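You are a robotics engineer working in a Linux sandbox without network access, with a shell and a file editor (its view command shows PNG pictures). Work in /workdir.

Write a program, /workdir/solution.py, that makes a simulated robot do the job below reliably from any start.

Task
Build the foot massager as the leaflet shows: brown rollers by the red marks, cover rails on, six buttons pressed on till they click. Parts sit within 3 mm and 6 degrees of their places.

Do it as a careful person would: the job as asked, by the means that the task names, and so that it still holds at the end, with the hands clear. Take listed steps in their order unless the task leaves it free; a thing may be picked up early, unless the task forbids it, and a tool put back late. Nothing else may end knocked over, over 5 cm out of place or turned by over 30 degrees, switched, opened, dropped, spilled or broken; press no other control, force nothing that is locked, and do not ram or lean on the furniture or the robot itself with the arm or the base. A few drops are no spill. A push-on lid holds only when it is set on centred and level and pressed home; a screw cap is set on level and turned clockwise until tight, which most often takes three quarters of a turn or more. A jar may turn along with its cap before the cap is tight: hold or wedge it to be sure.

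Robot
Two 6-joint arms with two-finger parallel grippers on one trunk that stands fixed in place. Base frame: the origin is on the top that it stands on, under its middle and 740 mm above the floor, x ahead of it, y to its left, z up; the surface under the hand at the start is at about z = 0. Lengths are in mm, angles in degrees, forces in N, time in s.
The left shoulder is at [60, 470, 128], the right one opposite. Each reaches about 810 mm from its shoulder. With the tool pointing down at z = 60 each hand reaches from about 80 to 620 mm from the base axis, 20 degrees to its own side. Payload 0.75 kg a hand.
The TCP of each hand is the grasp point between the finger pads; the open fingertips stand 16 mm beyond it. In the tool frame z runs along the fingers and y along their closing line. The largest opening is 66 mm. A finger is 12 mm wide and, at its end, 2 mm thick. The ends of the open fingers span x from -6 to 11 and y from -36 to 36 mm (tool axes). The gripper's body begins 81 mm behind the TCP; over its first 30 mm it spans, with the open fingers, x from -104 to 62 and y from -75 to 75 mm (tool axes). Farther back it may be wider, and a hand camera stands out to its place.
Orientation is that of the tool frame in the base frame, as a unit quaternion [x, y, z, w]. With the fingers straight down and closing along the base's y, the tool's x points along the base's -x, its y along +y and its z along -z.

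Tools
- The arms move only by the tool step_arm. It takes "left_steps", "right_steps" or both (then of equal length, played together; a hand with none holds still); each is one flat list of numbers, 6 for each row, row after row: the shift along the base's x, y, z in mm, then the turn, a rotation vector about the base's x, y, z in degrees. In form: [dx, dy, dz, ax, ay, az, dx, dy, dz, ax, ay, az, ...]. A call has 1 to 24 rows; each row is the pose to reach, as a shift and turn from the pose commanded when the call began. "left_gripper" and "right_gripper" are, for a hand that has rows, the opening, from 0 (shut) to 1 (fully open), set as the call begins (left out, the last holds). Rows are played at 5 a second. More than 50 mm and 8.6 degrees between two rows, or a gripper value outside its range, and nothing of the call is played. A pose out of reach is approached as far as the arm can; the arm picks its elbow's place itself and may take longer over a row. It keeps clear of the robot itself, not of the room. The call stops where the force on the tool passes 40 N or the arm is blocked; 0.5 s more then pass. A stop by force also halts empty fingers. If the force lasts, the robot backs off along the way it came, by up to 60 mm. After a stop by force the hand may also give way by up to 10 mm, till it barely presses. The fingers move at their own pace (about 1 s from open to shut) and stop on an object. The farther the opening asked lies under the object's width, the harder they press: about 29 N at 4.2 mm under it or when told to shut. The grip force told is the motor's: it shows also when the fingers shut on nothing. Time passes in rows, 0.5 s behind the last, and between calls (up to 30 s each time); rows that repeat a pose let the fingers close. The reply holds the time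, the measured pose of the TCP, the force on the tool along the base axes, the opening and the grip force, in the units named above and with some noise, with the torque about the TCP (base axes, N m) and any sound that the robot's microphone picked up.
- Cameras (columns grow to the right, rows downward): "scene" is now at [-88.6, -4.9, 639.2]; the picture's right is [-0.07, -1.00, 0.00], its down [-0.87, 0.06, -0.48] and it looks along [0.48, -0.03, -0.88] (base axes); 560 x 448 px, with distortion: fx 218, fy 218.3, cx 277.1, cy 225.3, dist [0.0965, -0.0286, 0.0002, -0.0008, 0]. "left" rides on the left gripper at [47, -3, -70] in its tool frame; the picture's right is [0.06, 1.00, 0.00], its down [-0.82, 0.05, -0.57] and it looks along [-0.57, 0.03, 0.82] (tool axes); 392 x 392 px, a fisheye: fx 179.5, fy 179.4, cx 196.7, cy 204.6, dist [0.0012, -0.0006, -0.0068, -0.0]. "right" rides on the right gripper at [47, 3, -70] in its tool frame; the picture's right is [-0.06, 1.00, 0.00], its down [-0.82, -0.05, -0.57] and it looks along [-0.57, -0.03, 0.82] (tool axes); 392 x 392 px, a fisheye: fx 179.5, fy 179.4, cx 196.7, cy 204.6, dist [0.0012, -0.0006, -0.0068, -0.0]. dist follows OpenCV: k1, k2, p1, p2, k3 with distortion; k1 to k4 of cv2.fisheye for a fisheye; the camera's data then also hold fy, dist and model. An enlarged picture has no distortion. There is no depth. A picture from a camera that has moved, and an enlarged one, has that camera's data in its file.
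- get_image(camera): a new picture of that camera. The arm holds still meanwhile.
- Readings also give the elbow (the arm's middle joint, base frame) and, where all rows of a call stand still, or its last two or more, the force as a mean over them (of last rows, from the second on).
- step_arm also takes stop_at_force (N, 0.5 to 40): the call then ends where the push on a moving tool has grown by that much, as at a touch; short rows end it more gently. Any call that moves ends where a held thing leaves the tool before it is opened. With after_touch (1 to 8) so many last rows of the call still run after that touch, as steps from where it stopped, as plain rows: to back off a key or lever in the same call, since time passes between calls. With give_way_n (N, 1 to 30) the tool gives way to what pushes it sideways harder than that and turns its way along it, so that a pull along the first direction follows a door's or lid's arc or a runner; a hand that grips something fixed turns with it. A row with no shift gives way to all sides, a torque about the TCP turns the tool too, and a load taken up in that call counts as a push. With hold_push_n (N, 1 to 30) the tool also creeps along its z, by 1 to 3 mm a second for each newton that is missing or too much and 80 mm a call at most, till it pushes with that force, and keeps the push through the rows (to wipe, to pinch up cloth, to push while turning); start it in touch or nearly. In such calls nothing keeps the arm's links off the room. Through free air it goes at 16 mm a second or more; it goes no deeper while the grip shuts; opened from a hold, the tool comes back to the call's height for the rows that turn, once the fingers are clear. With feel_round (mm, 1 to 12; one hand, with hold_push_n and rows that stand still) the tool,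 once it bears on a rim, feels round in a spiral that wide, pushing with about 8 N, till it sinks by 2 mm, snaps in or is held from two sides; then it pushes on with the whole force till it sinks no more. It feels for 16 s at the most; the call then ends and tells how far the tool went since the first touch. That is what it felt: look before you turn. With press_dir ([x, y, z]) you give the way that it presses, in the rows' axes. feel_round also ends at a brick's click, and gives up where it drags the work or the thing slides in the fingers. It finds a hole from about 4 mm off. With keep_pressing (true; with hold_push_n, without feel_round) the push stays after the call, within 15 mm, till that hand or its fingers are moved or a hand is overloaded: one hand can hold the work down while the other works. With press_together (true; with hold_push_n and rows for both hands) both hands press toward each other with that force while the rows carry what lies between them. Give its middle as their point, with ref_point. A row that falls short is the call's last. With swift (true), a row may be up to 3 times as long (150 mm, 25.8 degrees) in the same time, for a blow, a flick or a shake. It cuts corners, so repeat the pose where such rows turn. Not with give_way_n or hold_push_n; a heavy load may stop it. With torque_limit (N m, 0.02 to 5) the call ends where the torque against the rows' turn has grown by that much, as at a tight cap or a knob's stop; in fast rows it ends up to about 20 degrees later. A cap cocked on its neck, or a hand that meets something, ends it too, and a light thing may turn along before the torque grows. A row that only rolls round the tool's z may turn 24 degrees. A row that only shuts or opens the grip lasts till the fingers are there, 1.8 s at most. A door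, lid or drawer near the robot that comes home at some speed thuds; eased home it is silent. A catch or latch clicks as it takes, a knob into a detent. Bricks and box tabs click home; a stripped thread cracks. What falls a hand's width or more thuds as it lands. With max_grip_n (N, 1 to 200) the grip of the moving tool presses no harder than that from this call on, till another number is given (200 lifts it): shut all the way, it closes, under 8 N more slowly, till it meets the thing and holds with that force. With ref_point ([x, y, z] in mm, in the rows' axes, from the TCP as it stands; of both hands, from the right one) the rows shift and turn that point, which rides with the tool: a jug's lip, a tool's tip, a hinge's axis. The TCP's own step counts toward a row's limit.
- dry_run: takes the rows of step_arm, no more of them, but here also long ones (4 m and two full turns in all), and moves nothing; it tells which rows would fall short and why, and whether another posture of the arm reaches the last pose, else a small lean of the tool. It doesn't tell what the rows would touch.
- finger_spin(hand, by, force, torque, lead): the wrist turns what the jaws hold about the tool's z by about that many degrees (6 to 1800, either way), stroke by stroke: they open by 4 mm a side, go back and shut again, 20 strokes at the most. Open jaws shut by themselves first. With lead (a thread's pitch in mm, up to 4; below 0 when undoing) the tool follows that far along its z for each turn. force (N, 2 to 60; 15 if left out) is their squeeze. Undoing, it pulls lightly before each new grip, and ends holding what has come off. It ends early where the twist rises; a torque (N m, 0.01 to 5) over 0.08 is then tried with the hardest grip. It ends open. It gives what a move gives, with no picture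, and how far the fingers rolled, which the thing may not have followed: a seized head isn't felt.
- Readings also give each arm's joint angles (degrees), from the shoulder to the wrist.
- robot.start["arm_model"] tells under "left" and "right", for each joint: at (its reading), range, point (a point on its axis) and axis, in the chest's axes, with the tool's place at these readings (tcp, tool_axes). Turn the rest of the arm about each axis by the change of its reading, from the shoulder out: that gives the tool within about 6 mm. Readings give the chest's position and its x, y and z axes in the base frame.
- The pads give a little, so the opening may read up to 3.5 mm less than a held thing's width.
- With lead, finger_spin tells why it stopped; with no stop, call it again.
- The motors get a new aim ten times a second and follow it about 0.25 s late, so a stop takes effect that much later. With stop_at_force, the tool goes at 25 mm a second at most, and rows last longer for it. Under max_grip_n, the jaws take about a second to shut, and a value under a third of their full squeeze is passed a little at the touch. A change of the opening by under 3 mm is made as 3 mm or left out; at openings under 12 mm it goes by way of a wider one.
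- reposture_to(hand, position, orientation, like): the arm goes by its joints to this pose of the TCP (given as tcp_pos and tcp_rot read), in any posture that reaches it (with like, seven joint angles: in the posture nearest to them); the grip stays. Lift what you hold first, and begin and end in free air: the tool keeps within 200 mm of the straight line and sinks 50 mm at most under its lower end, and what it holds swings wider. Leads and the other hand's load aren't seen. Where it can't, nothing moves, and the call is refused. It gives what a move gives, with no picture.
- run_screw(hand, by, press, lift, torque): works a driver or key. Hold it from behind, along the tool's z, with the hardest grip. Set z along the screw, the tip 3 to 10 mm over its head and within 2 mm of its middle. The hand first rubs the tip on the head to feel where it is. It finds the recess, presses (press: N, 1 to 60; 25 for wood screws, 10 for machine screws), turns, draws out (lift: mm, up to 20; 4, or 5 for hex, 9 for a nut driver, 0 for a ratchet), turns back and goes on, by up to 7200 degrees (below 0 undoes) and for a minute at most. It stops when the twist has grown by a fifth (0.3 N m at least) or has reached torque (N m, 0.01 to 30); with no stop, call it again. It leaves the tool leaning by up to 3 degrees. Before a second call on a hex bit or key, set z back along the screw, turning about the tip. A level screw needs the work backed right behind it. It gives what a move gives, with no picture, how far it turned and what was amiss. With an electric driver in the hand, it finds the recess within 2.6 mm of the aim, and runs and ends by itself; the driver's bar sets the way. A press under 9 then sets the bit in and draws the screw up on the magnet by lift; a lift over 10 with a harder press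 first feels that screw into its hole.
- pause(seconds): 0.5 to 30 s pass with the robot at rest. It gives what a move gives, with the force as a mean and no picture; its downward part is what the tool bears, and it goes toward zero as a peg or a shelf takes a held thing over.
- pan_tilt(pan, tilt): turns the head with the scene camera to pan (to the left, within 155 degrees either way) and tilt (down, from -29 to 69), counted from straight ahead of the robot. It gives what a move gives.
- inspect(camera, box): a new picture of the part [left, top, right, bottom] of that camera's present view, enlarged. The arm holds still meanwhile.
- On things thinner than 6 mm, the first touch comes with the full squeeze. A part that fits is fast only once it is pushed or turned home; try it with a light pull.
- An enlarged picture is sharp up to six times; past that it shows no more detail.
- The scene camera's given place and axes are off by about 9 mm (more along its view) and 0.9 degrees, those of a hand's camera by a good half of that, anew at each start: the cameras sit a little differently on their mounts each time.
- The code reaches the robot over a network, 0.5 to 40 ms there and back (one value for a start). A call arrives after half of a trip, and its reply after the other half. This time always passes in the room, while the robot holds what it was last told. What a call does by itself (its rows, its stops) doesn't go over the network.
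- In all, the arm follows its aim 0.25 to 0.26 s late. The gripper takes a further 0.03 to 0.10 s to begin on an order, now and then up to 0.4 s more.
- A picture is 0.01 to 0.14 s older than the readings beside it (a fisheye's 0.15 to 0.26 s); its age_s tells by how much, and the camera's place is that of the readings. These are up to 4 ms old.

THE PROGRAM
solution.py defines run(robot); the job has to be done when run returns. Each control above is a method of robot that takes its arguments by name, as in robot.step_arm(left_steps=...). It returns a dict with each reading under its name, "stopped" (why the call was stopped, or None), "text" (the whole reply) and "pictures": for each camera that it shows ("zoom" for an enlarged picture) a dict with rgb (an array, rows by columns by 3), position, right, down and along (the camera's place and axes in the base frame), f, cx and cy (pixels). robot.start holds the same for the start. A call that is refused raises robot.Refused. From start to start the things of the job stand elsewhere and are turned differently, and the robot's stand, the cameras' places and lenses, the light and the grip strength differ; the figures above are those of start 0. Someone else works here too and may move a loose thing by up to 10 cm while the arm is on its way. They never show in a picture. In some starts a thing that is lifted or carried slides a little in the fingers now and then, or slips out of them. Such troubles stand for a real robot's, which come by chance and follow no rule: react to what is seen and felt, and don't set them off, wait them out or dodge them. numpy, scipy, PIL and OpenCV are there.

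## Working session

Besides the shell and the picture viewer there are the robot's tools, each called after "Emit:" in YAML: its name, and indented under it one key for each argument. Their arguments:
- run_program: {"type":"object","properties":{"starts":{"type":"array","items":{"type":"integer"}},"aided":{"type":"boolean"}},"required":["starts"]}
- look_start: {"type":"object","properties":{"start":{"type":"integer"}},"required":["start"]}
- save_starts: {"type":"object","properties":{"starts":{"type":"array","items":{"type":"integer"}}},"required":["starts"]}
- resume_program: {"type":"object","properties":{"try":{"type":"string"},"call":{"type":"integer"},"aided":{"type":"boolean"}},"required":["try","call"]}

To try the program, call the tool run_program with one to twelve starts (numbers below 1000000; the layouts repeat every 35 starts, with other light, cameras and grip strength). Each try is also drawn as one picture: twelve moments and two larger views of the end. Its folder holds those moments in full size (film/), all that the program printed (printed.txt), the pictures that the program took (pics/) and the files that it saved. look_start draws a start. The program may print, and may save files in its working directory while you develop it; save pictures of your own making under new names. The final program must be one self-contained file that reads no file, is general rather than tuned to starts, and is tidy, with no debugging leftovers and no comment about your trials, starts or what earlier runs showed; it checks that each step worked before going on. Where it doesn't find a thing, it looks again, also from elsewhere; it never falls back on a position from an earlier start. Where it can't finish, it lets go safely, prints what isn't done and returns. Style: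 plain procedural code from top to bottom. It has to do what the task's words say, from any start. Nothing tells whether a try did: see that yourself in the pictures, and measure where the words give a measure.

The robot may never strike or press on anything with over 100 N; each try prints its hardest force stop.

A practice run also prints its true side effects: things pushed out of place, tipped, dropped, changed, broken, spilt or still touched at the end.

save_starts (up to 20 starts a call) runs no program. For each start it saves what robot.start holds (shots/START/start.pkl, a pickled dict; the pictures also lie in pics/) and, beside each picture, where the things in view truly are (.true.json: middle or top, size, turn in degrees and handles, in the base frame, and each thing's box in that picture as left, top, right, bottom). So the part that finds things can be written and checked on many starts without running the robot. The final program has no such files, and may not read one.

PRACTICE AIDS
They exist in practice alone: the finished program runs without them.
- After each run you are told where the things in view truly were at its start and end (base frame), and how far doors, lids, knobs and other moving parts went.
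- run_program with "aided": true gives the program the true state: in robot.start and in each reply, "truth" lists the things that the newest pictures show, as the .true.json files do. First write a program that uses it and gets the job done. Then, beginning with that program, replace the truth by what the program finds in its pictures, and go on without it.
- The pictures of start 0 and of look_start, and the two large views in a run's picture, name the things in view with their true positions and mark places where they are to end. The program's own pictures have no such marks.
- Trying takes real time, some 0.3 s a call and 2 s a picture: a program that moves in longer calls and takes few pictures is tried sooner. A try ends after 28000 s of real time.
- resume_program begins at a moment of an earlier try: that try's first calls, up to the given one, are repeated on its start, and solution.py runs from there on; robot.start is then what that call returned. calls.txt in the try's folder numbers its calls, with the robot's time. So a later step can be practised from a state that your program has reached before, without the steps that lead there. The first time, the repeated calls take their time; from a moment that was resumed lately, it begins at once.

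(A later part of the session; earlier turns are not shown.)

```bash
cd /workdir && cat src/80_job.py
```

```text
# ---------------------------------------------------------------- taking a part

def spread_of(part, shift, swing):
    """How far a part's pose may be off. The roll of a turned part doesn't show, nor does a button's depth."""
    if part["kind"] == "button":
        return np.r_[shift * (1 - 0.75 * abs(part["pose"][2, :3])), 0.01, 0.01, 0.01]
    return np.r_[[shift] * 3, swing / 2 if part["kind"] == "rail" else 0.01, swing, swing]


def hover_over(world, arm, tool, opening=None):
    points, room = load_points(arm, opening)
    return travel(world, arm, hovering(tool, points, room), opening)


def examine(world, part, job):
    """Looks at a loose part from the hand and corrects its pose. Tells whether it is there."""
    arm, views, opening = job["arm"], [], job["opening"]
    others = [thing for thing in everything(world) if thing is not part]
    if part["kind"] == "button":
        for tool in viewpoints(world, arm, part["pose"][:3, 3], (-25, -15), (190,))[:1]:
            travel(world, arm, tool, opening)
            views.append(hand_view(world, arm, corners(part, 12)))
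    hover_over(world, arm, job["pose"] @ inv(job["grip"]), opening)
    views.append(hand_view(world, arm, corners(part, 12)))
    if part["kind"] == "button":
        for mat in [thing for thing in others if thing["kind"] == "mat"]:
            fit = fit_shape(views, mat, [part], [3, 3, 1, 0.1, 0.1, 0.5])
            mat["pose"] = fit["pose"] if fit["share"] > 0.5 and fit["count"] > 20 else mat["pose"]
        found = fit_button(views, part, others)
    else:
        found = fit_part(views, part, others + [fingers(arm)], spread_of(part, 5, 5))
    if found["agreement"] < 0.6:
        return False
    part.update(pose=found["pose"], flat=found.get("flat", True))
    return True


def holds(arm):
    """Whether the opening is that of a grip on the part."""
    return abs(arm["opening"] - WIDTHS[arm["held"]["kind"]] + 1.5) < 3


def look_at_held(world, arm, fresh=False):
    """Measures how the part sits in the fingers. Tells whether it is there."""
    part, kind, hand = arm["held"], arm["held"]["kind"], [fingers(arm, np.eye(4))]
    if not holds(arm):
        return False
    if kind == "rail":
        targets = [None] + [carry(held_part(arm)["pose"], grid([x - 16, x + 16], [-16, 16], [-10, 10])) for x in PEGS]
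    else:
        targets = [corners(held_part(arm), 6)]
    views = [dict(hand_view(world, arm, points), pose=arm["mount"]) for points in targets]
    steady = refine(views, part, hand, spread_of(part, 0.7, 0.7), (1.5, 1.0, 0.7))
    steady = with_merit(views, dict(steady, agreement=agreement(views, steady, hand)))
    spread = [3, 3, 3, 0.01, 0.01, 0.01] if kind == "button" else spread_of(part, 4, 6) * [1, 0.2, 1, 1, 1, 0.3]
    free = fit_part(views, part, hand, spread)
    if kind == "button" and not fresh and norm(gap(free["pose"], part["pose"])) < 3.2:
        steady = free = steady if norm(gap(steady["pose"], part["pose"])) > 0.8 else dict(steady, pose=part["pose"])
    found = free if fresh or free["merit"] > steady["merit"] + 0.06 else steady
    if found["merit"] < 0.62 and kind != "button":
        views = [dict(hand_view(world, arm), pose=arm["mount"])] + views[kind == "rail":]
        swung = [pose(about("y", angle), (x, 0, 8)) @ pose(p=-8 * UP) @ part["pose"]
                 for angle in range(-40, 41, 10) for x in (-8, 8)]
        free = max((fit_part(views, dict(part, pose=T), hand, spread) for T in swung), key=lambda fit: fit["merit"])
        found = free if free["merit"] > found["merit"] + 0.1 else found
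    if found["merit"] > 0.5:
        arm["held"] = {"kind": kind, "pose": found["pose"]}
    return found["merit"] > 0.5


def let_go(world, arm):
    """Takes the push off the arm, opens the fingers a little and draws them up and away."""
    robot, opening = world["robot"], max(arm["opening"] + 6.5, WIDTHS[arm["held"]["kind"]] + 5)
    relax(robot, arm)
    set_fingers(robot, arm, opening)
    arm["held"] = None
    reach(robot, arm, drawn_back(tool_pose(arm), 30), 6)


def take(world, part, seats):
    """Picks the part up. Gives the job that it was taken for, or None where that failed."""
    robot, kind, job = world["robot"], part["kind"], plan(world, part, seats)
    if job is None or not examine(world, part, job):
        return None
    job = plan(world, part, seats)
    if job is None:
        return None
    arm, grip, others = job["arm"], job["grip"], [thing for thing in everything(world) if thing is not part]
    target = dict(part, pose=job["pose"])
    hover_over(world, arm, drawn_back(target["pose"] @ inv(grip), 30), job["opening"])
    if not reach(robot, arm, drawn_back(target["pose"] @ inv(grip), 28)):
        return None
    view = hand_view(world, arm, corners(target, 8))
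    target = fit_part([view], target, others + [fingers(arm)], spread_of(target, 2, 1.5))
    if target["agreement"] < 0.55:
        return None
    if job["opening"] < WIDTHS[kind] + 10:
        settle(robot, arm, np.eye(4), drawn_back(target["pose"] @ inv(grip), 16), [1, 1, 0.5, 0.5, 0.5, 0.5], 4)
    if not reach(robot, arm, drawn_back(target["pose"] @ inv(grip), 3), 6):
        return None
    if not settle(robot, arm, grip, target["pose"], [0.8, 0.8, 0.8, 0.5, 0.5, 0.5], 4):
        relax(robot, arm)
    low = tool_pose(arm)
    set_fingers(robot, arm, 0)
    arm["held"] = {"kind": kind, "pose": pose(grip[:3, :3], (inv(low) @ target["pose"])[:3, 3] * [1, 0, 1])}
    if holds(arm):
        reach(robot, arm, drawn_back(low, 30), 8)
        if look_at_held(world, arm, fresh=True):
            world["loose"] = [thing for thing in world["loose"] if thing is not part]
            return job
        if arm["opening"] > 8:
            reach(robot, arm, raised(low, 2), 6)
    let_go(world, arm)
    return None


# ---------------------------------------------------------------- putting a part down

def lower(robot, arm, anchor, goal, step=4):
    """Lowers the anchor to the goal, or till it bears on something. Gives the height that is left."""
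    weights, heights, pushes = np.array([1, 1, 1, 0.5, 0.5, 0.7 if arm["held"]["kind"] != "button" else 0.1]), [], []
    for _ in range(30):
        heights.append((tool_pose(arm) @ anchor)[2, 3] - goal[2, 3])
        pushes.append(arm["force"][2])
        stalled = len(heights) > 6 and heights[-7] - heights[-1] < 1.5
        if heights[-1] < 0.7 or stalled or len(heights) > 1 and heights[-2] - heights[-1] < 1 and pushes[-1] > pushes[0] + 7:
            break
        if nudge(robot, arm, anchor, raised(goal, max(heights[-1] - step, -0.4)), weights)["stopped"]:
            break
    return (tool_pose(arm) @ anchor)[2, 3] - goal[2, 3]


def set_down(world, arm, seats):
    """Sets the held part on the table, for a better grip or for the other hand. Tells whether it lies there."""
    robot = world["robot"]
    tool = place_to_set_down(world, arm, seats) if arm["opening"] > 8 else None
    if tool is not None:
        hover_over(world, arm, tool)
        look_at_held(world, arm)
    if arm["opening"] < 8:
        arm["held"] = None
    if arm["held"] is None or tool is None:
        return False
    goal = tool @ arm["held"]["pose"]
    goal = raised(goal, 0.5 - underside(dict(arm["held"], pose=goal)))
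    reach(robot, arm, raised(goal, 8) @ inv(arm["held"]["pose"]))
    left = lower(robot, arm, arm["held"]["pose"], goal, 3)
    world["loose"].append(at_rest(held_part(arm)))
    let_go(world, arm)
    return left < 4


def look_at_frame(world, arm, spread):
    """Measures where the frame stands, from the hand. Tells whether it is about where it was."""
    others = [fingers(arm)] + ([held_part(arm)] if arm["held"] else [])
    frame = fit_frame(world, [hand_view(world, arm)], world["frame"], spread, others)
    if frame is None or frame["agreement"] < 0.45 or norm(gap(frame["pose"], world["frame"]["pose"])) > 9:
        return False
    world["frame"] = frame
    return True


def press(robot, arm, goal):
    """Feels for the peg with the button's hole, and presses it down till it clicks. Gives the height that is left."""
    send(robot, arm, np.tile(arm["command"], (2, 1)), hold_push_n=16, feel_round=3, press_dir=[0, 0, -1])
    for _ in range(10):
        left = held_part(arm)["pose"][2, 3] - goal[2, 3]
        if arm["clicked"] or left > 4.5 or arm["force"][2] > 24:
            break
        glide(robot, arm, arm["command"] + readings_for(arm, raised(tool_pose(arm), -2)) - arm["q"], 2)
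    return left


def sits(world, arm, seat):
    """Looks at the part that was just let go. Tells whether it sits in its place."""
    part, kind = seated(world, seat), seat["kind"]
    if kind == "rail":
        views = [hand_view(world, arm)]
    else:
        views = [hand_view(world, arm, corners(part, 12))]
    found = fit_part(views, part, assembly(world) + [fingers(arm)], spread_of(part, 2, 2))
    off = gap(found["pose"], part["pose"])
    return found["merit"] > (0.7 if kind == "button" else 0.4) and norm(off[:3]) < 4 and norm(off[3:]) < 5


def fit_on(world, arm, seats):
    """Puts the held part in one of the seats. Tells whether it sits there; if not, the hand may still hold it."""
    robot, kind = world["robot"], arm["held"]["kind"]
    for attempt, miss in enumerate(MISSES):
        goals = seat_goals(world, seats)
        _, k = easiest(arm, arm["held"]["pose"], goals, WIDTHS[kind] + 5, everything(world))
        if k is None:
            return False
        seat, place = seats[k * len(seats) // len(goals)], inv(world["frame"]["pose"]) @ goals[k]
        above = raised(goals[k], GATES[kind] + 4) @ inv(arm["held"]["pose"])
        if norm(gap(above, tool_pose(arm)) * [1, 1, 0, 1, 1, 1]) > 12:
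            hover_over(world, arm, above)
            if not look_at_held(world, arm):
                return False
            if not look_at_frame(world, arm, [4, 4, 2, 0.5, 0.5, 2]):
                survey(world)
                continue
        reach(robot, arm, raised(world["frame"]["pose"] @ place, GATES[kind] + 4) @ inv(arm["held"]["pose"]), 8)
        grip = arm["held"]["pose"]
        if not look_at_held(world, arm):
            return False
        if not look_at_frame(world, arm, [2, 2, 1, 0.4, 0.4, 1]):
            survey(world)
            continue
        if norm(gap(arm["held"]["pose"], grip)) > 8:
            continue
        anchor, arm["clicked"] = arm["held"]["pose"], False
        goal = moved(world["frame"]["pose"] @ place, np.r_[about("z", heading(tool_pose(arm)[:3, 0])) @ miss, 0, 0, 0])
        settle(robot, arm, anchor, raised(goal, GATES[kind]), AIMS[kind])
        if kind == "button":
            home, jammed = False, press(robot, arm, goal) < 4.5
        else:
            home, jammed = lower(robot, arm, anchor, goal) < 2.5 and look_at_held(world, arm), False
            home = home and norm(gap(held_part(arm)["pose"], goal) * [1, 1, 0.7, 0, 0, 0]) < 3.5
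            home = home and abs(held_part(arm)["pose"][2, 0]) < 0.07
        if home or arm["clicked"]:
            let_go(world, arm)
            seat["filled"] = sits(world, arm, seat)
            return seat["filled"]
        reach(robot, arm, raised(tool_pose(arm), goal[2, 3] + GATES[kind] + 6 - held_part(arm)["pose"][2, 3]), 5)
        if jammed or kind == "button" and attempt >= 3:
            break
    return False


# ---------------------------------------------------------------- the job

def advance(world, seats):
    """Brings one part into one of the seats, or nearer to that. Tells whether all went as it should."""
    jobs = [(plan(world, part, seats), part) for part in world["loose"] if part["kind"] == seats[0]["kind"]]
    jobs = [(job["cost"] + 4 * troubles(world, part), part) for job, part in jobs if job]
    if not jobs:
        return False
    part = min(jobs, key=lambda pair: pair[0])[1]
    job = take(world, part, seats)
    if job is None:
        world["troubles"].append(part["pose"][:3, 3])
        return False
    arm = job["arm"]
    squarely = part["kind"] != "button" or abs(arm["opening"] - 19.5) < 1.1
    if job["direct"] and squarely and fit_on(world, arm, seats):
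        return True
    return arm["held"] is not None and set_down(world, arm, seats)


def troubles(world, part):
    """How often taking a part has failed at this place."""
    return sum(norm(place - part["pose"][:3, 3]) < 15 for place in world["troubles"])


def build(world):
    """Works through the leaflet's steps. Stops at one that can't be done."""
    for step in world["steps"]:
        failures = 0
        for _ in range(8 * len(step)):
            seats = [seat for seat in step if not seat["filled"]]
            if not seats or failures > 4 + len(step):
                break
            if not advance(world, seats):
                failures += 1
                if any(arm["held"] for arm in world["arms"]):
                    return
                survey(world)
        if not all(seat["filled"] for seat in step):
            return


def run(robot):
    world = make_world(robot)
    for arm in world["arms"]:
        find_mount(robot, arm)
    robot.pan_tilt(pan=0, tilt=60)
    if any(survey(world) and calibrate(world) for _ in range(3)):
        build(world)
    survey(world)
    print("Not done:", [seat["kind"] for step in world["steps"] for seat in step if not seat["filled"]])
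```

```bash
cd /workdir && cat dev/tail.py && cat mk.sh && ls dev runs | head -120
```

```text
# ======== development tail
import pickle, time, traceback
np.set_printoptions(suppress=True,linewidth=200,precision=2)
DBG={'n':0,'depth':0,'calls':0,'t':0,'world':None,'rec':[]}
def _say(*a): print('[%d %.0fs]'%(DBG['calls'],DBG['t'])+' '*DBG['depth'],*a,flush=True)
def _p(T): return '(%.1f %.1f %.1f|%.0f %.0f)'%(*T[:3,3],heading(T[:3,0]),angle_between(T[:3,0],UP))
def _strip(v): return {k:x for k,x in v.items() if k not in('image','fields')}
def _draw(view,things,others):
    im=cv2.resize((255*(np.clip(view['image'][:,:,::-1],0,255)/255)**.85).astype(np.uint8),None,fx=1.5,fy=1.5,interpolation=cv2.INTER_CUBIC)
    for t in things:
        P,D=visible_edges(view,t,others)
        for u,v in pixels(view,carry(t['pose'],P)): cv2.circle(im,(int(((u+.5)*1.5-.5)*16),int(((v+.5)*1.5-.5)*16)),9,(0,255,0) if t['kind']!='green' else (0,0,255),-1,cv2.LINE_AA,4)
    return im
def _save(tag,views,thing,others,args):
    DBG['n']+=1; name='f%03d_%s'%(DBG['n'],tag)
    ims=[_draw(v,[thing],others) for v in views]; h=max(i.shape[0] for i in ims)
    cv2.imwrite(name+'.jpg',np.concatenate([np.pad(i,((0,h-len(i)),(0,0),(0,0))) for i in ims],1),[cv2.IMWRITE_JPEG_QUALITY,80])
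    DBG['rec'].append((name,[_strip(v) for v in views],args,others,thing)); return name
def _wrap(name,after=None,before=None):
    if name not in globals(): return
    f=globals()[name]
    def g(*a,**k):
        if before: before(*a,**k)
        DBG['depth']+=1
        try: r=f(*a,**k)
        finally: DBG['depth']-=1
        if after: after(r,*a,**k)
        return r
    globals()[name]=g
def _fp(r,views,rough,others,spread=None):
    _say(_save(r['kind'],views,r,others,(rough,spread)),_p(r['pose']),'moved',gap(r['pose'],rough['pose']),'agr %.2f'%r['agreement'])
def _ff(r,world,views,rough,spread,others=()):
    o=list(others)+[dict(kind=s['kind'],pose=(r or rough)['pose']@s['place']) for st in world['steps'] for s in st if s['filled']]
    _say(_save('frame',views,r or rough,o,(rough,spread)),*((_p(r['pose']),'moved',gap(r['pose'],rough['pose']),'agr %.2f sh %.2f'%(r['agreement'],r['share'])) if r else ['NOT FOUND']))
_wrap('fit_part',_fp); _wrap('fit_button',_fp); _wrap('fit_frame',_ff)
_wrap('take',lambda r,w,p,s:_say('take ->',r and (r['arm']['hand'],'direct' if r['direct'] else 'relay','cost %.1f'%r['cost'],'tilt %.0f'%angle_between(tool_pose(r['arm'])[:3,2],-UP),'open',r['arm']['opening'])),lambda w,p,s:_say('TAKE',p['kind'],_p(p['pose'])))
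_wrap('settle',lambda r,ro,arm,an,goal,*a:_say('settle',r,gap(tool_pose(arm)@an,goal)))
_wrap('lower',lambda r,ro,arm,an,goal,*a:_say('lower',gap(tool_pose(arm)@an,goal),arm['force']))
_wrap('fit_on',lambda r,w,arm,s:_say('fit_on ->',r)); _wrap('set_down',lambda r,w,arm,s:_say('set_down ->',r,r and _p(w['loose'][-1]['pose'])))
_wrap('sits',lambda r,*a:_say('sits',r)); _wrap('press',lambda r,ro,arm,g:_say('press',arm['clicked'],gap(held_part(arm)['pose'],g)[:3],arm['force']))
_wrap('look_at_held',lambda r,w,arm,**k:_say('held',r,_p(arm['held']['pose']),'open',arm['opening']))
_wrap('survey',lambda r,w:_say('survey',r,[(p['kind'][:3],*p['pose'][:2,3].astype(int).tolist()) for p in w['loose']]))
_wrap('calibrate',lambda r,w:_say('calibrate',r,[a['offsets'] for a in w['arms']]))
def _send(r,ro,arm,cmds,**k):
    h=arm['hand']; DBG.setdefault('lags',[]).append((DBG['calls'],h,cmds[-1].copy(),arm['q'].copy(),arm['force'].copy(),r[h+'_ft_torque'],arm['held'] and arm['held']['kind'],r['stopped'],list(k),arm['way'].copy(),arm['opening']))
    if arm['held'] and arm['opening']<WIDTHS[arm['held']['kind']]-4.5 and not k: _say('EMPTY HAND',_p(tool_pose(arm)))
_wrap('send',_send)
_wrap('make_world',lambda r,ro:DBG.update(world=r))
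def _check(w,*a):
    arms=[dict(x,lens={k:v for k,v in x['lens'].items() if k!='rgb'}) for x in w['arms']]
    DBG.setdefault('checks',{})[DBG['calls']]=pickle.dumps(dict({k:v for k,v in w.items() if k not in('robot','scene')},arms=arms))
_wrap('advance',None,_check)
class _Robot:
    def __init__(s,r): s.r=r; s.start=r.start
    def __getattr__(s,n):
        def f(**k):
            r=getattr(s.r,n)(**k); DBG['calls']+=1; DBG['t']=r.get('time_s',DBG['t'])
            if r.get('stopped') and 'it sank' not in r['stopped']: _say('STOPPED',r['stopped'])
            x=[l for l in r.get('text','').split('\n') if any(w in l.lower() for w in('sound','heard','click','thud'))]
            if x: _say('SOUND',x)
            return r
        return f
_run=run
def run(robot):
    t0=time.time()
    try: globals().get('experiment',_run)(_Robot(robot))
    except Exception: traceback.print_exc(file=__import__('sys').stdout)
    pickle.dump((DBG['rec'],{k:v for k,v in DBG['world'].items() if k not in('robot','scene')}),open('log.pkl','wb')); pickle.dump(DBG.get('lags'),open('lags.pkl','wb')); pickle.dump(DBG.get('checks'),open('checks.pkl','wb'))
    for l in DBG.get('notes',[])[-6:]: print(l)
    print(' '*2400)
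    print('left:',[s['kind'] for st in DBG['world']['steps'] for s in st if not s['filled']],'real %.0f s, cpu %.0f'%(time.time()-t0,time.process_time()))
def _restore(robot,blob):
    import base64,zlib
    W=pickle.loads(zlib.decompress(base64.b64decode(blob))); W['robot']=robot; DBG['world']=W
    for a in W['arms']:
        a['lens']=dict(a['lens'],rgb=np.zeros((392,392,3),np.uint8))
    return W
#!/bin/sh
cd /workdir; if [ "$1" = final ]; then cat src/*.py > solution.py; else cat src/*.py dev/tail.py $1 > solution.py; fi; python3 -m py_compile solution.py
dev:
an2.py
an2b.py
an3.py
an4.py
an4b.py
an7.py
an7b.py
an8.py
bad.sh
base.py
blob.py
blob.txt
blob17.py
blob17.txt
e1.py
e2.py
e3.py
e4.py
e5.py
e6.py
e7.py
e8.py
e9.py
ehead.py
g1.py
g2.py
g3.py
g4.py
g5.py
g6.py
g7.py
geo_frame.py
geo_frame2.py
h1.py
h2.py
h3.py
h4.py
h5.py
h6.py
h7.py
h8.py
h9.py
kin0.py
lag.py
leaf.py
lib.py
lows.py
m.py
p1.py
p2.py
p3.py
p4.py
pre.py
presses.py
s1.py
s2.py
s3.py
sitsb.py
sum.sh
tail.py
vis0.py
x.py
x1.py
x2.py
z1.py
z2.py
z3.py
zo.py

runs:
002_start1
004_start0
005_start0
006_start0
007_start0
008_start0
009_start12
009_start26
009_start27
009_start31
009_start4
009_start5
010_start0
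011_start0
012_start0
013_start2
013_start40
014_start2
014_start40
015_start2
015_start40
016_start26
016_start5
017_start7
018_start7
019_start12
019_start5
020_start5
021_start39
021_start43
021_start47
021_start54
021_start61
021_start67
022_start0
023_start0
```

```bash
cd /workdir && cat dev/z1.py dev/bad.sh dev/sum.sh dev/lib.py dev/blob.py dev/x2.py; cp -r src old/src_021
```

```text
import sys,re,pickle,numpy as np,cv2
sys.path.insert(0,'/workdir/dev')
from lib import *
np.set_printoptions(suppress=True,linewidth=200,precision=1,formatter={'float':lambda x:'%5.1f'%x})
def gates(run):
    rec,W=pickle.load(open('/workdir/runs/%s/log.pkl'%run,'rb')); txt=open('/workdir/runs/%s/printed.txt'%run).read().split('\n')
    for i,(name,views,(rough,spread),others,res) in enumerate(rec):
        if name.endswith('frame') and spread[0]==2:
            j=[k for k,l in enumerate(txt) if name in l][0]
            nxt=[l for l in txt[j:j+8] if 'lower' in l or 'press' in l or 'survey' in l]
            held=[o for o in others if o['kind'] not in('fingers',)][0]
            zs=[make_view(v,views[0]['pose']) for v in rec[i-1][1] if v.get('model')!='fisheye']
            yield name,make_view(views[0],views[0]['pose']),zs,rough,res,others[:2],held,re.sub(r'\s+',' ',nxt[0])[:60] if nxt else ''
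if __name__=='__main__':
  for run in sys.argv[1:]:
    for name,fv,zs,rough,res,others,held,nxt in gates(run):
        if 'parts' not in res: continue
        fv=dict(fv,cx=fv['cx']-.5,cy=fv['cy']-.5)
        a=fit_shape([fv],dict(res),others,[2,2,1,.4,.4,1],(2.5,1.5,.8))
        b=refine([fv]+zs,a,others,[2,2,1,.4,.4,1],(1.5,1,.6))
        p=carry(inv(res['pose']),held['pose'][:3,3]); p[2]=40
        T=others[0]['pose']; ex=unit(T[:3,0]*[1,1,0]); B=np.array([ex,np.cross(UP,ex),UP])
        d=lambda f:np.r_[B@(carry(f['pose'],p)-carry(res['pose'],p)),gap(f['pose'],res['pose'])[5]]
        print(run[-2:],name[:4],held['kind'][:6].ljust(6),d(a),d(b),'n %d %d'%(a['count'],b['count']),nxt)
#!/bin/sh
# only the unusual lines of runs
for r in "$@"; do echo "== $r"; grep "STOPPED\|EMPTY\|-> None\|-> False\|held False\|sits False\|NOT FOUND\|survey\|press False\|Traceback\|Error\|thud\|calibrate False\|NOTE" /workdir/runs/$r/printed.txt | sed 's/  */ /g; s/\[ /[/g' | cut -c1-${W:-110} | tail -n +4; 
grep "lower" /workdir/runs/$r/printed.txt | sed 's/\[ */[/g; s/  */ /g' | awk '{if ($6>2.5) printf "%s%s ", $1, "h" $6} END {print ""}'; done
#!/bin/sh
# compact view of a run's log
grep -v "f[0-9]*_\(frame\|button\|rail\|smooth\|ribbed\|green\) (\|held True\|sits True\|^ *$\|SOUND \['heard: snap" runs/$1/printed.txt | sed 's/  */ /g; s/\[ /[/g' | cut -c1-${2:-120}
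import sys,glob,pickle,time; sys.path.insert(0,'/workdir')
from tools import *
import os
exec(compile(''.join(open(f).read() for f in sorted(glob.glob('/workdir/src/*.py'))),'/workdir/v/all.py','exec'))
open('/workdir/v/all.py','w').write(''.join(open(f).read() for f in sorted(glob.glob('/workdir/src/*.py'))))
np.set_printoptions(suppress=True,linewidth=200,precision=2)
def draw(view,things,scale=2,others=(),col=(0,255,0),im=None,gamma=.8):
    if im is None: im=cv2.resize((255*(bgr(view)/255)**gamma).astype(np.uint8),None,fx=scale,fy=scale,interpolation=cv2.INTER_CUBIC)
    for t in things:
        P,D=visible_edges(view,t,others)
        for u,v in pixels(view,carry(t['pose'],P)):
            cv2.circle(im,(int(((u+.5)*scale-.5)*16),int(((v+.5)*scale-.5)*16)),11,col,-1,cv2.LINE_AA,4)
    return im
import sys,pickle,zlib,base64
C=pickle.load(open('/workdir/runs/%s/checks.pkl'%sys.argv[1],'rb'))
if len(sys.argv)<3: print(list(C))
else: open('/workdir/dev/blob.txt','w').write('BLOB=%r\n'%base64.b64encode(zlib.compress(C[int(sys.argv[2])])).decode())
def _resume(robot):
    W=_restore(robot,BLOB)
    for a in W['arms']: a['q']=inverse(a,read_tool(robot.start,a['hand']))
    return W
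def experiment(robot):
    W=_resume(robot); survey(W); seats0=W['steps'][5]
    offs=iter([(2.5,0),(0,2.5),(-2.5,0),(0,-2.5),(2,2),(-2,-2)]*3)
    global fit_on
    def fit_on(W,arm,seats):
        goals=seat_goals(W,seats); _,k=easiest(arm,arm['held']['pose'],goals,26,everything(W))
        seat=seats[k*len(seats)//len(goals)]; place=inv(W['frame']['pose'])@goals[k]
        hover_over(W,arm,goals[k]@inv(arm['held']['pose']))
        look_at_held(W,arm); look_at_frame(W,arm,[4,4,2,.5,.5,2])
        reach(robot,arm,raised(W['frame']['pose']@place,15.5)@inv(arm['held']['pose']),8)
        look_at_held(W,arm); look_at_frame(W,arm,[2,2,1,.4,.4,1])
        goal=W['frame']['pose']@place; anchor=arm['held']['pose']; tool=goal@inv(anchor)
        ey=unit(tool[:3,1]*[1,1,0]); ex=np.cross(ey,-UP); dx,dy=next(offs); arm['clicked']=False
        def E():
            e=gap(tool_pose(arm)@anchor,goal)[:3]; return '(%.1f %.1f %.1f)'%(e@ex,e@ey,e[2])
        settle(robot,arm,anchor,raised(moved(goal,np.r_[dx*ex+dy*ey,0,0,0]),10.5),AIMS['button'])
        e0=E(); t0=DBG['t']
        r=send(robot,arm,np.tile(arm['command'],(2,1)),hold_push_n=16,feel_round=3,press_dir=[0,0,-1])
        print('FEEL',arm['hand'],'tilt %.0f'%angle_between(tool[:3,2],-UP),(dx,dy),e0,'->',E(),'click',arm['clicked'],arm['force'],'%.0fs'%(DBG['t']-t0),[l for l in r['text'].split('\n') if 'first touch' in l],str(r['stopped'])[30:90])
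        if arm['clicked']:
            let_go(W,arm); seat['filled']=sits(W,arm,seat); return True
        reach(robot,arm,raised(tool_pose(arm),20),5); return False
    for _ in range(14):
        seats=[s for s in seats0 if not s['filled']]
        if not seats: break
        if not advance(W,seats): survey(W)
```

```bash
cd /workdir && W=100 dev/bad.sh 021_start47 021_start54 021_start61 021_start67 021_start43 021_start39 | grep -v "survey True" | cut -c1-100 | head -150; tail -qn1 runs/021_start*/printed.txt
```

```text
== 021_start47
[389 634s] fit_on -> False
[763 1155s] press False [-0.17 5.79 0.32] [-5.78 -13.43 25.52]
[764 1158s] fit_on -> False
[775 1180s] set_down -> False False
[871 1354s] press False [0.49 0.95 -0.29] [-3.35 -14.96 18.8 ]
[872 1357s] fit_on -> False
[901 1409s] EMPTY HAND (62.3 -93.5 40.8|-135 72)
[903 1414s] take -> None
[954 1516s] fit_on -> False
[992 1585s] press False [-2.93 0.85 5.24] [0.61 -1.05 10.41]
[999 1597s] press False [-1.83 0.77 5.02] [-0.6 2.36 12.19]
[1011 1628s] press False [-0.24 -2.2 3.73] [-1.77 10.2 25.79]
[1012 1631s] fit_on -> False
[1055 1708s] take -> None
[1067 1731s] take -> None
[1091 1778s] EMPTY HAND (64.9 -93.4 72.1|-133 76)
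[1093 1784s] take -> None
[200h9.18 [344h8.49 [475h22.32 [488h22.48 [504h22.68 [516h23.48 [529h23.35 [645h15.98 [772h6.3 
== 021_start54
[763 1159s] set_down -> False False
[788 1202s] EMPTY HAND (74.8 99.8 71.3|105 60)
[790 1208s] take -> None
[801 1225s] take -> None
[824 1266s] EMPTY HAND (85.2 89.5 82.4|105 62)
[826 1272s] take -> None
[837 1289s] take -> None
[860 1330s] EMPTY HAND (81.1 105.4 61.1|104 59)
[862 1335s] take -> None
[873 1352s] take -> None
[904 1404s] f207_frame NOT FOUND
[920 1428s] f212_frame NOT FOUND
[936 1452s] f217_frame NOT FOUND
[966 1512s] press False [6.66 -2.3 1.99] [3.06 -1.71 19.29]
[967 1516s] fit_on -> False
[479h19.04 [491h20.13 [501h20.15 [518h21.5 [760h6.93 
== 021_start61
[723 1092s] STOPPED stopped in row 5 (right hand): the held thing left the tool; the commanded pose 
[723 1092s] EMPTY HAND (481.5 -392.4 102.8|-105 123)
[723 1092s] held False (3.5 0.6 7.3|180 30) open 0.0
[723 1092s] set_down -> False False
[836 1331s] press False [0.09 -1.69 8.56] [0.05 -0.19 9.52]
[848 1362s] press False [0.12 -1.75 8.83] [0.31 -0.43 9.47]
[860 1394s] press False [-0.83 -1.18 8.65] [0.3 -0.66 9.11]
[873 1427s] press False [0.43 -0.27 8.75] [0.46 -0.9 9.13]
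[874 1429s] fit_on -> False
[911 1510s] press False [-0.25 -0.71 9.22] [0.33 -0.39 9.57]
[924 1543s] press False [0.77 -1.86 8.77] [0.45 -1.11 9.17]
[932 1569s] press False [0.28 -1.77 8.9 ] [0.73 -0.85 9.49]
[945 1602s] press False [-0.14 0.01 9.25] [0.43 -1.04 9.14]
[946 1604s] fit_on -> False
[983 1686s] press False [0.02 -2.22 9.18] [0.15 -0.15 9.53]
[994 1716s] press False [-0.43 -3.27 9.23] [0.12 -0.14 9.21]
[1006 1748s] press False [0.85 -2.17 8.56] [0.21 -0.26 9.37]
[1019 1781s] press False [-0.68 -0.91 8.91] [0.78 -0.66 9.49]
[1020 1783s] fit_on -> False
[1064 1877s] take -> None
[1076 1900s] take -> None
[1089 1926s] take -> None
[1102 1951s] take -> None
[1114 1972s] take -> None
[1127 1996s] take -> None
[158h6.68 [211h8.72 [258h16.2 [305h16.85 [318h16.89 
== 021_start67
[331 518s] fit_on -> False
[627 922s] press False [-0.85 0.2 0.74] [-7.24 -12.4 20.8 ]
[628 925s] fit_on -> False
[694 1046s] take -> None
[847 1321s] set_down -> False False
[946 1513s] press False [2.94 -2.37 -1.71] [-11.77 8.45 24.83]
[947 1517s] fit_on -> False
[994 1595s] press False [0.37 -2.15 0.83] [-14.2 10.06 25.47]
[995 1598s] fit_on -> False
[1041 1679s] take -> None
[377h2.69 [393h13.52 [410h13.48 [467h21.58 [844h7.63 
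== 021_start43
[61 114s] STOPPED stopped in row 7 (right hand): the held thing left the tool; the commanded pose is
[61 114s] EMPTY HAND (325.7 -197.2 58.5|-91 91)
[61 114s] held False (3.8 -0.0 4.3|180 90) open 0.0
[62 115s] EMPTY HAND (325.7 -197.3 58.5|-91 91)
[64 120s] take -> None
[194 331s] fit_on -> False
[260 445s] STOPPED stopped in row 9 (left hand): the held thing left the tool; the commanded pose is
[260 445s] EMPTY HAND (523.1 225.3 44.9|-104 90)
[260 445s] held False (4.6 0.0 3.8|180 90) open 0.0
[261 446s] EMPTY HAND (523.2 225.2 45.0|-104 90)
[263 451s] take -> None
[380 626s] fit_on -> False
[575 944s] take -> None
[854 1322s] fit_on -> False
[983 1547s] set_down -> False False
[1189 1910s] press False [8.08 -12.02 -0.09] [-1.9 2.2 14.31]
[1190 1914s] fit_on -> False
[1200 1934s] set_down -> False False
[302h5.22 [319h9.34 [340h9.06 [362h5.72 [379h2.97 [426h5.51 [518h6.24 [653h5.58 [980h16.45 [1045h3.0
== 021_start39
[681 995s] fit_on -> False
[689 1008s] EMPTY HAND (129.8 103.9 38.8|-15 92)
[690 1009s] EMPTY HAND (129.1 106.2 37.5|-15 92)
[691 1010s] EMPTY HAND (128.9 110.1 34.1|-15 92)
[692 1012s] EMPTY HAND (129.3 110.6 30.4|-15 92)
[693 1013s] EMPTY HAND (129.7 110.9 27.2|-15 91)
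[694 1014s] EMPTY HAND (129.9 111.0 26.6|-15 91)
[695 1016s] EMPTY HAND (130.0 110.8 26.5|-15 91)
[696 1017s] EMPTY HAND (130.1 110.6 26.4|-15 91)
[697 1019s] EMPTY HAND (129.9 110.6 26.6|-15 91)
[702 1026s] take -> None
[716 1054s] take -> None
[738 1084s] fit_on -> False
[761 1135s] STOPPED stopped in row 8 (left hand): the held thing left the tool; the commanded pose i
[761 1135s] EMPTY HAND (366.6 159.7 41.6|-1 90)
[761 1135s] held False (-41.6 0.0 10.6|180 90) open 0.0
[762 1136s] EMPTY HAND (366.2 160.1 41.6|-1 90)
[764 1141s] take -> None
[787 1178s] STOPPED stopped in row 7 (left hand): the held thing left the tool; the commanded pose i
[787 1178s] EMPTY HAND (366.2 160.2 106.3|-1 91)
[788 1182s] EMPTY HAND (279.1 68.7 107.6|102 90)
[788 1182s] held False (-42.3 -0.9 11.0|-179 90) open 0.0
[788 1182s] fit_on -> False
[788 1182s] set_down -> False False
[871 1295s] fit_on -> False
[1004 1520s] press False [-3.66 16.11 -3.03] [-0.12 2.28 8.54]
[1005 1524s] fit_on -> False
[1018 1552s] set_down -> False False
[1061 1622s] press False [1.68 0.88 -2.17] [-6.46 -13.16 26.63]
[1062 1626s] fit_on -> False
[111h3.03 [268h6.43 [285h6.51 [299h5.66 [319h5.93 [371h4.7 [463h6.76 [520h20.81 [537h21.89 [594h21.2
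left: [] real 1119 s, cpu 159
left: [] real 988 s, cpu 146
left: [] real 1076 s, cpu 183
left: [] real 870 s, cpu 145
left: [] real 1190 s, cpu 180
left: [] real 966 s, cpu 129
```

```bash
cd /workdir && ls runs/021_start47 | grep -v "^f[0-9]" ; sed -n 60,100p runs/021_start47/printed.txt | cut -c1-170; tail -5 runs/021_start47/calls.txt | cut -c1-200; cat dev/lag.py dev/presses.py
```

```text
calls.txt
checks.pkl
film
film.png
lags.pkl
log.pkl
pics
printed.txt
solution.py
[134 228s]   f033_ribbed (392.7 -197.6 25.5|90 90) moved [-1.25  2.36  1.77  0.18 -0.01 -0.05] agr 1.20
[137 232s]   f034_ribbed (392.5 -198.1 25.9|90 90) moved [-0.16 -0.46  0.39 -0.23 -0.   -0.07] agr 1.18
[139 236s]   settle True [ 0.08 -0.17  0.61  0.24 -0.46 -0.2 ]
[142 240s]    f035_ribbed (3.9 0.8 4.7|180 90) moved [ 0.47  0.79  0.13 -0.    0.27 -0.12] agr 1.03
[142 240s]   held True (3.9 0.8 4.7|180 90) open 29.6
[142 240s]  take -> ('right', 'direct', 'cost 0.1', 'tilt 1', 'open', 29.6)
[145 247s]    f036_ribbed (3.9 0.8 4.9|-180 90) moved [-0.02 -0.02  0.2   0.   -0.04  0.13] agr 0.67
[145 247s]   held True (3.9 0.8 4.9|-180 90) open 29.6
[146 247s]   f037_frame (232.9 8.6 0.6|0 90) moved [ 1.14  0.04  0.39  0.08 -0.45  0.13] agr 0.72 sh 0.89
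[148 250s]    f038_ribbed (3.9 0.8 4.9|180 90) moved [-0.01 -0.   -0.04 -0.    0.03 -0.13] agr 0.59
[148 250s]   held True (3.9 0.8 4.9|180 90) open 29.6
[149 250s]   f039_frame (233.0 8.1 0.7|0 89) moved [ 0.13 -0.55  0.06 -0.06 -0.03 -0.03] agr 0.72 sh 0.88
[154 258s]   settle True [ 0.59 -0.36 -0.81  0.16 -0.   -0.19]
[163 270s]   lower [-0.05 -0.72  0.61  0.84 -0.06 -0.07] [-0.85 -4.29  5.45]
[164 270s]    f040_ribbed (3.9 0.8 4.7|180 90) moved [ 0.    0.04 -0.16 -0.    0.03  0.07] agr 0.53
[164 270s]   held True (3.9 0.8 4.7|180 90) open 29.6
[168 276s]    f041_ribbed (177.8 -15.0 30.9|-0 90) moved [ 0.76 -0.3   0.31 -0.    0.49 -0.02] agr 0.52
[168 276s]   sits True
[168 276s]  fit_on -> True
[168 276s]  TAKE ribbed (307.5 278.9 23.7|81 90)
[173 292s]   f042_ribbed (305.1 276.3 23.7|84 90) moved [-2.39 -2.59  0.03  0.37  0.02  3.03] agr 1.15
[176 296s]   f043_ribbed (305.1 276.3 24.3|-96 90) moved [-0.06 -0.01  0.55  0.08 -0.01 -0.04] agr 1.19
[179 301s]   settle True [ 0.35  1.05  0.46 -0.26 -0.28 -0.12]
[182 305s]    f044_ribbed (3.0 0.7 4.7|180 90) moved [ 0.47  0.69  0.28 -0.01 -0.3  -0.35] agr 0.93
[182 305s]   held True (3.0 0.7 4.7|180 90) open 29.6
[182 305s]  take -> ('left', 'direct', 'cost 0.4', 'tilt 0', 'open', 29.6)
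[185 312s]    f045_ribbed (2.9 0.7 4.8|180 90) moved [-0.05  0.02  0.09 -0.01  0.05  0.03] agr 0.66
[185 312s]   held True (2.9 0.7 4.8|180 90) open 29.6
[186 312s]   f046_frame (231.5 9.5 0.6|0 90) moved [-1.48  1.4  -0.09 -0.04  0.19  0.01] agr 0.73 sh 0.87
[188 315s]    f047_ribbed (2.9 0.7 4.8|180 90) moved [ 0.01 -0.01 -0.03 -0.    0.07  0.01] agr 0.60
[188 315s]   held True (2.9 0.7 4.8|180 90) open 29.6
[189 315s]   f048_frame (231.4 9.6 0.7|-0 90) moved [-0.14  0.09  0.13  0.04  0.1  -0.13] agr 0.74 sh 0.79
[192 320s]   settle True [ 0.02 -0.03 -0.66 -0.01 -0.05 -0.03]
[200 331s]   lower [ 2.21 -0.5   9.18 -0.46 -0.18 -0.04] [ 2.76 -1.53  8.65]
[203 335s]    f049_ribbed (3.1 0.7 4.4|180 101) moved [  0.15  -0.04  -0.39  -0.08 -10.58  -0.14] agr 0.62
[203 335s]   held True (3.1 0.7 4.4|180 101) open 29.6
[204 335s]   f050_frame (230.4 10.5 0.9|0 90) moved [-0.98  0.9   0.15 -0.02  0.02  0.53] agr 0.75 sh 0.81
[207 339s]    f051_ribbed (3.2 0.6 7.3|-180 98) moved [ 0.1  -0.08  2.87 -0.09  2.4   0.65] agr 0.55
[207 339s]   held True (3.1 0.7 4.6|180 101) open 29.6
[208 339s]   f052_frame (230.3 10.8 0.5|1 90) moved [-0.08  0.35 -0.37  0.08 -0.13  0.19] agr 0.74 sh 0.83
[210 343s]    f053_ribbed (3.1 0.7 4.5|180 101) moved [ 0.01  0.02 -0.07 -0.01  0.04  0.03] agr 0.63
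1192 1969.5 s inspect
1193 1969.5 s inspect
1194 1969.5 s inspect
1195 1969.6 s inspect
1196 1970.1 s inspect
import pickle,numpy as np,sys
sys.path.insert(0,'/workdir')
import solution as S
np.set_printoptions(suppress=True,linewidth=200,precision=1)
for a in sys.argv[1:]:
    run,r=a.split(':'); lo,hi=map(int,r.split('-')); print('==',a)
    for l in pickle.load(open('/workdir/runs/%s/lags.pkl'%run,'rb')):
        if lo<=l[0]<=hi:
            arm={'shoulder':np.array([60,470*(1 if l[1]=='left' else -1),128.])}
            C,T=S.forward(arm,l[2]-S.SAG)[0],S.forward(arm,l[3])[0]
            print(l[0],l[1][0],T[:3,3],'lag',S.gap(C,T),'F',l[4],'op',l[10],(l[7] or '')[:150],'P' if 'hold_push_n' in l[8] else '')
import re,sys,pickle,numpy as np
sys.path.insert(0,'/workdir')
import solution as S
np.set_printoptions(suppress=True,linewidth=200,precision=1,formatter={'float':lambda x:'%5.1f'%x})
R=[]
for run in sys.argv[1:]:
    L={l[0]:l for l in pickle.load(open('/workdir/runs/%s/lags.pkl'%run,'rb'))}
    for l in open('/workdir/runs/%s/printed.txt'%run):
        m=re.search(r'\[(\d+) (\d+)s\]\s+settle \w+ \[(.*)\]',l)
        if m: st=np.array(m[3].split(),float); t0=int(m[2]); c0=int(m[1])
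        m=re.search(r'\[(\d+) (\d+)s\]\s+press (\w+) \[(.*?)\] \[(.*?)\]',l)
        if m:
            k=L[c0]; arm={'shoulder':np.array([60,470*(1 if k[1]=='left' else -1),128.])}
            T=S.forward(arm,k[3])[0]; ey=S.unit(T[:3,1]*[1,1,0]); ex=np.cross(ey,-S.UP); B=np.array([ex,ey,S.UP])
            e=np.array(m[4].split(),float)
            print(run[-2:],'%4s'%m[1],m[3][0],k[1][0],'start',B@st[:3],'end',B@e,'%2ds'%(int(m[2])-t0),'q',k[3])
```

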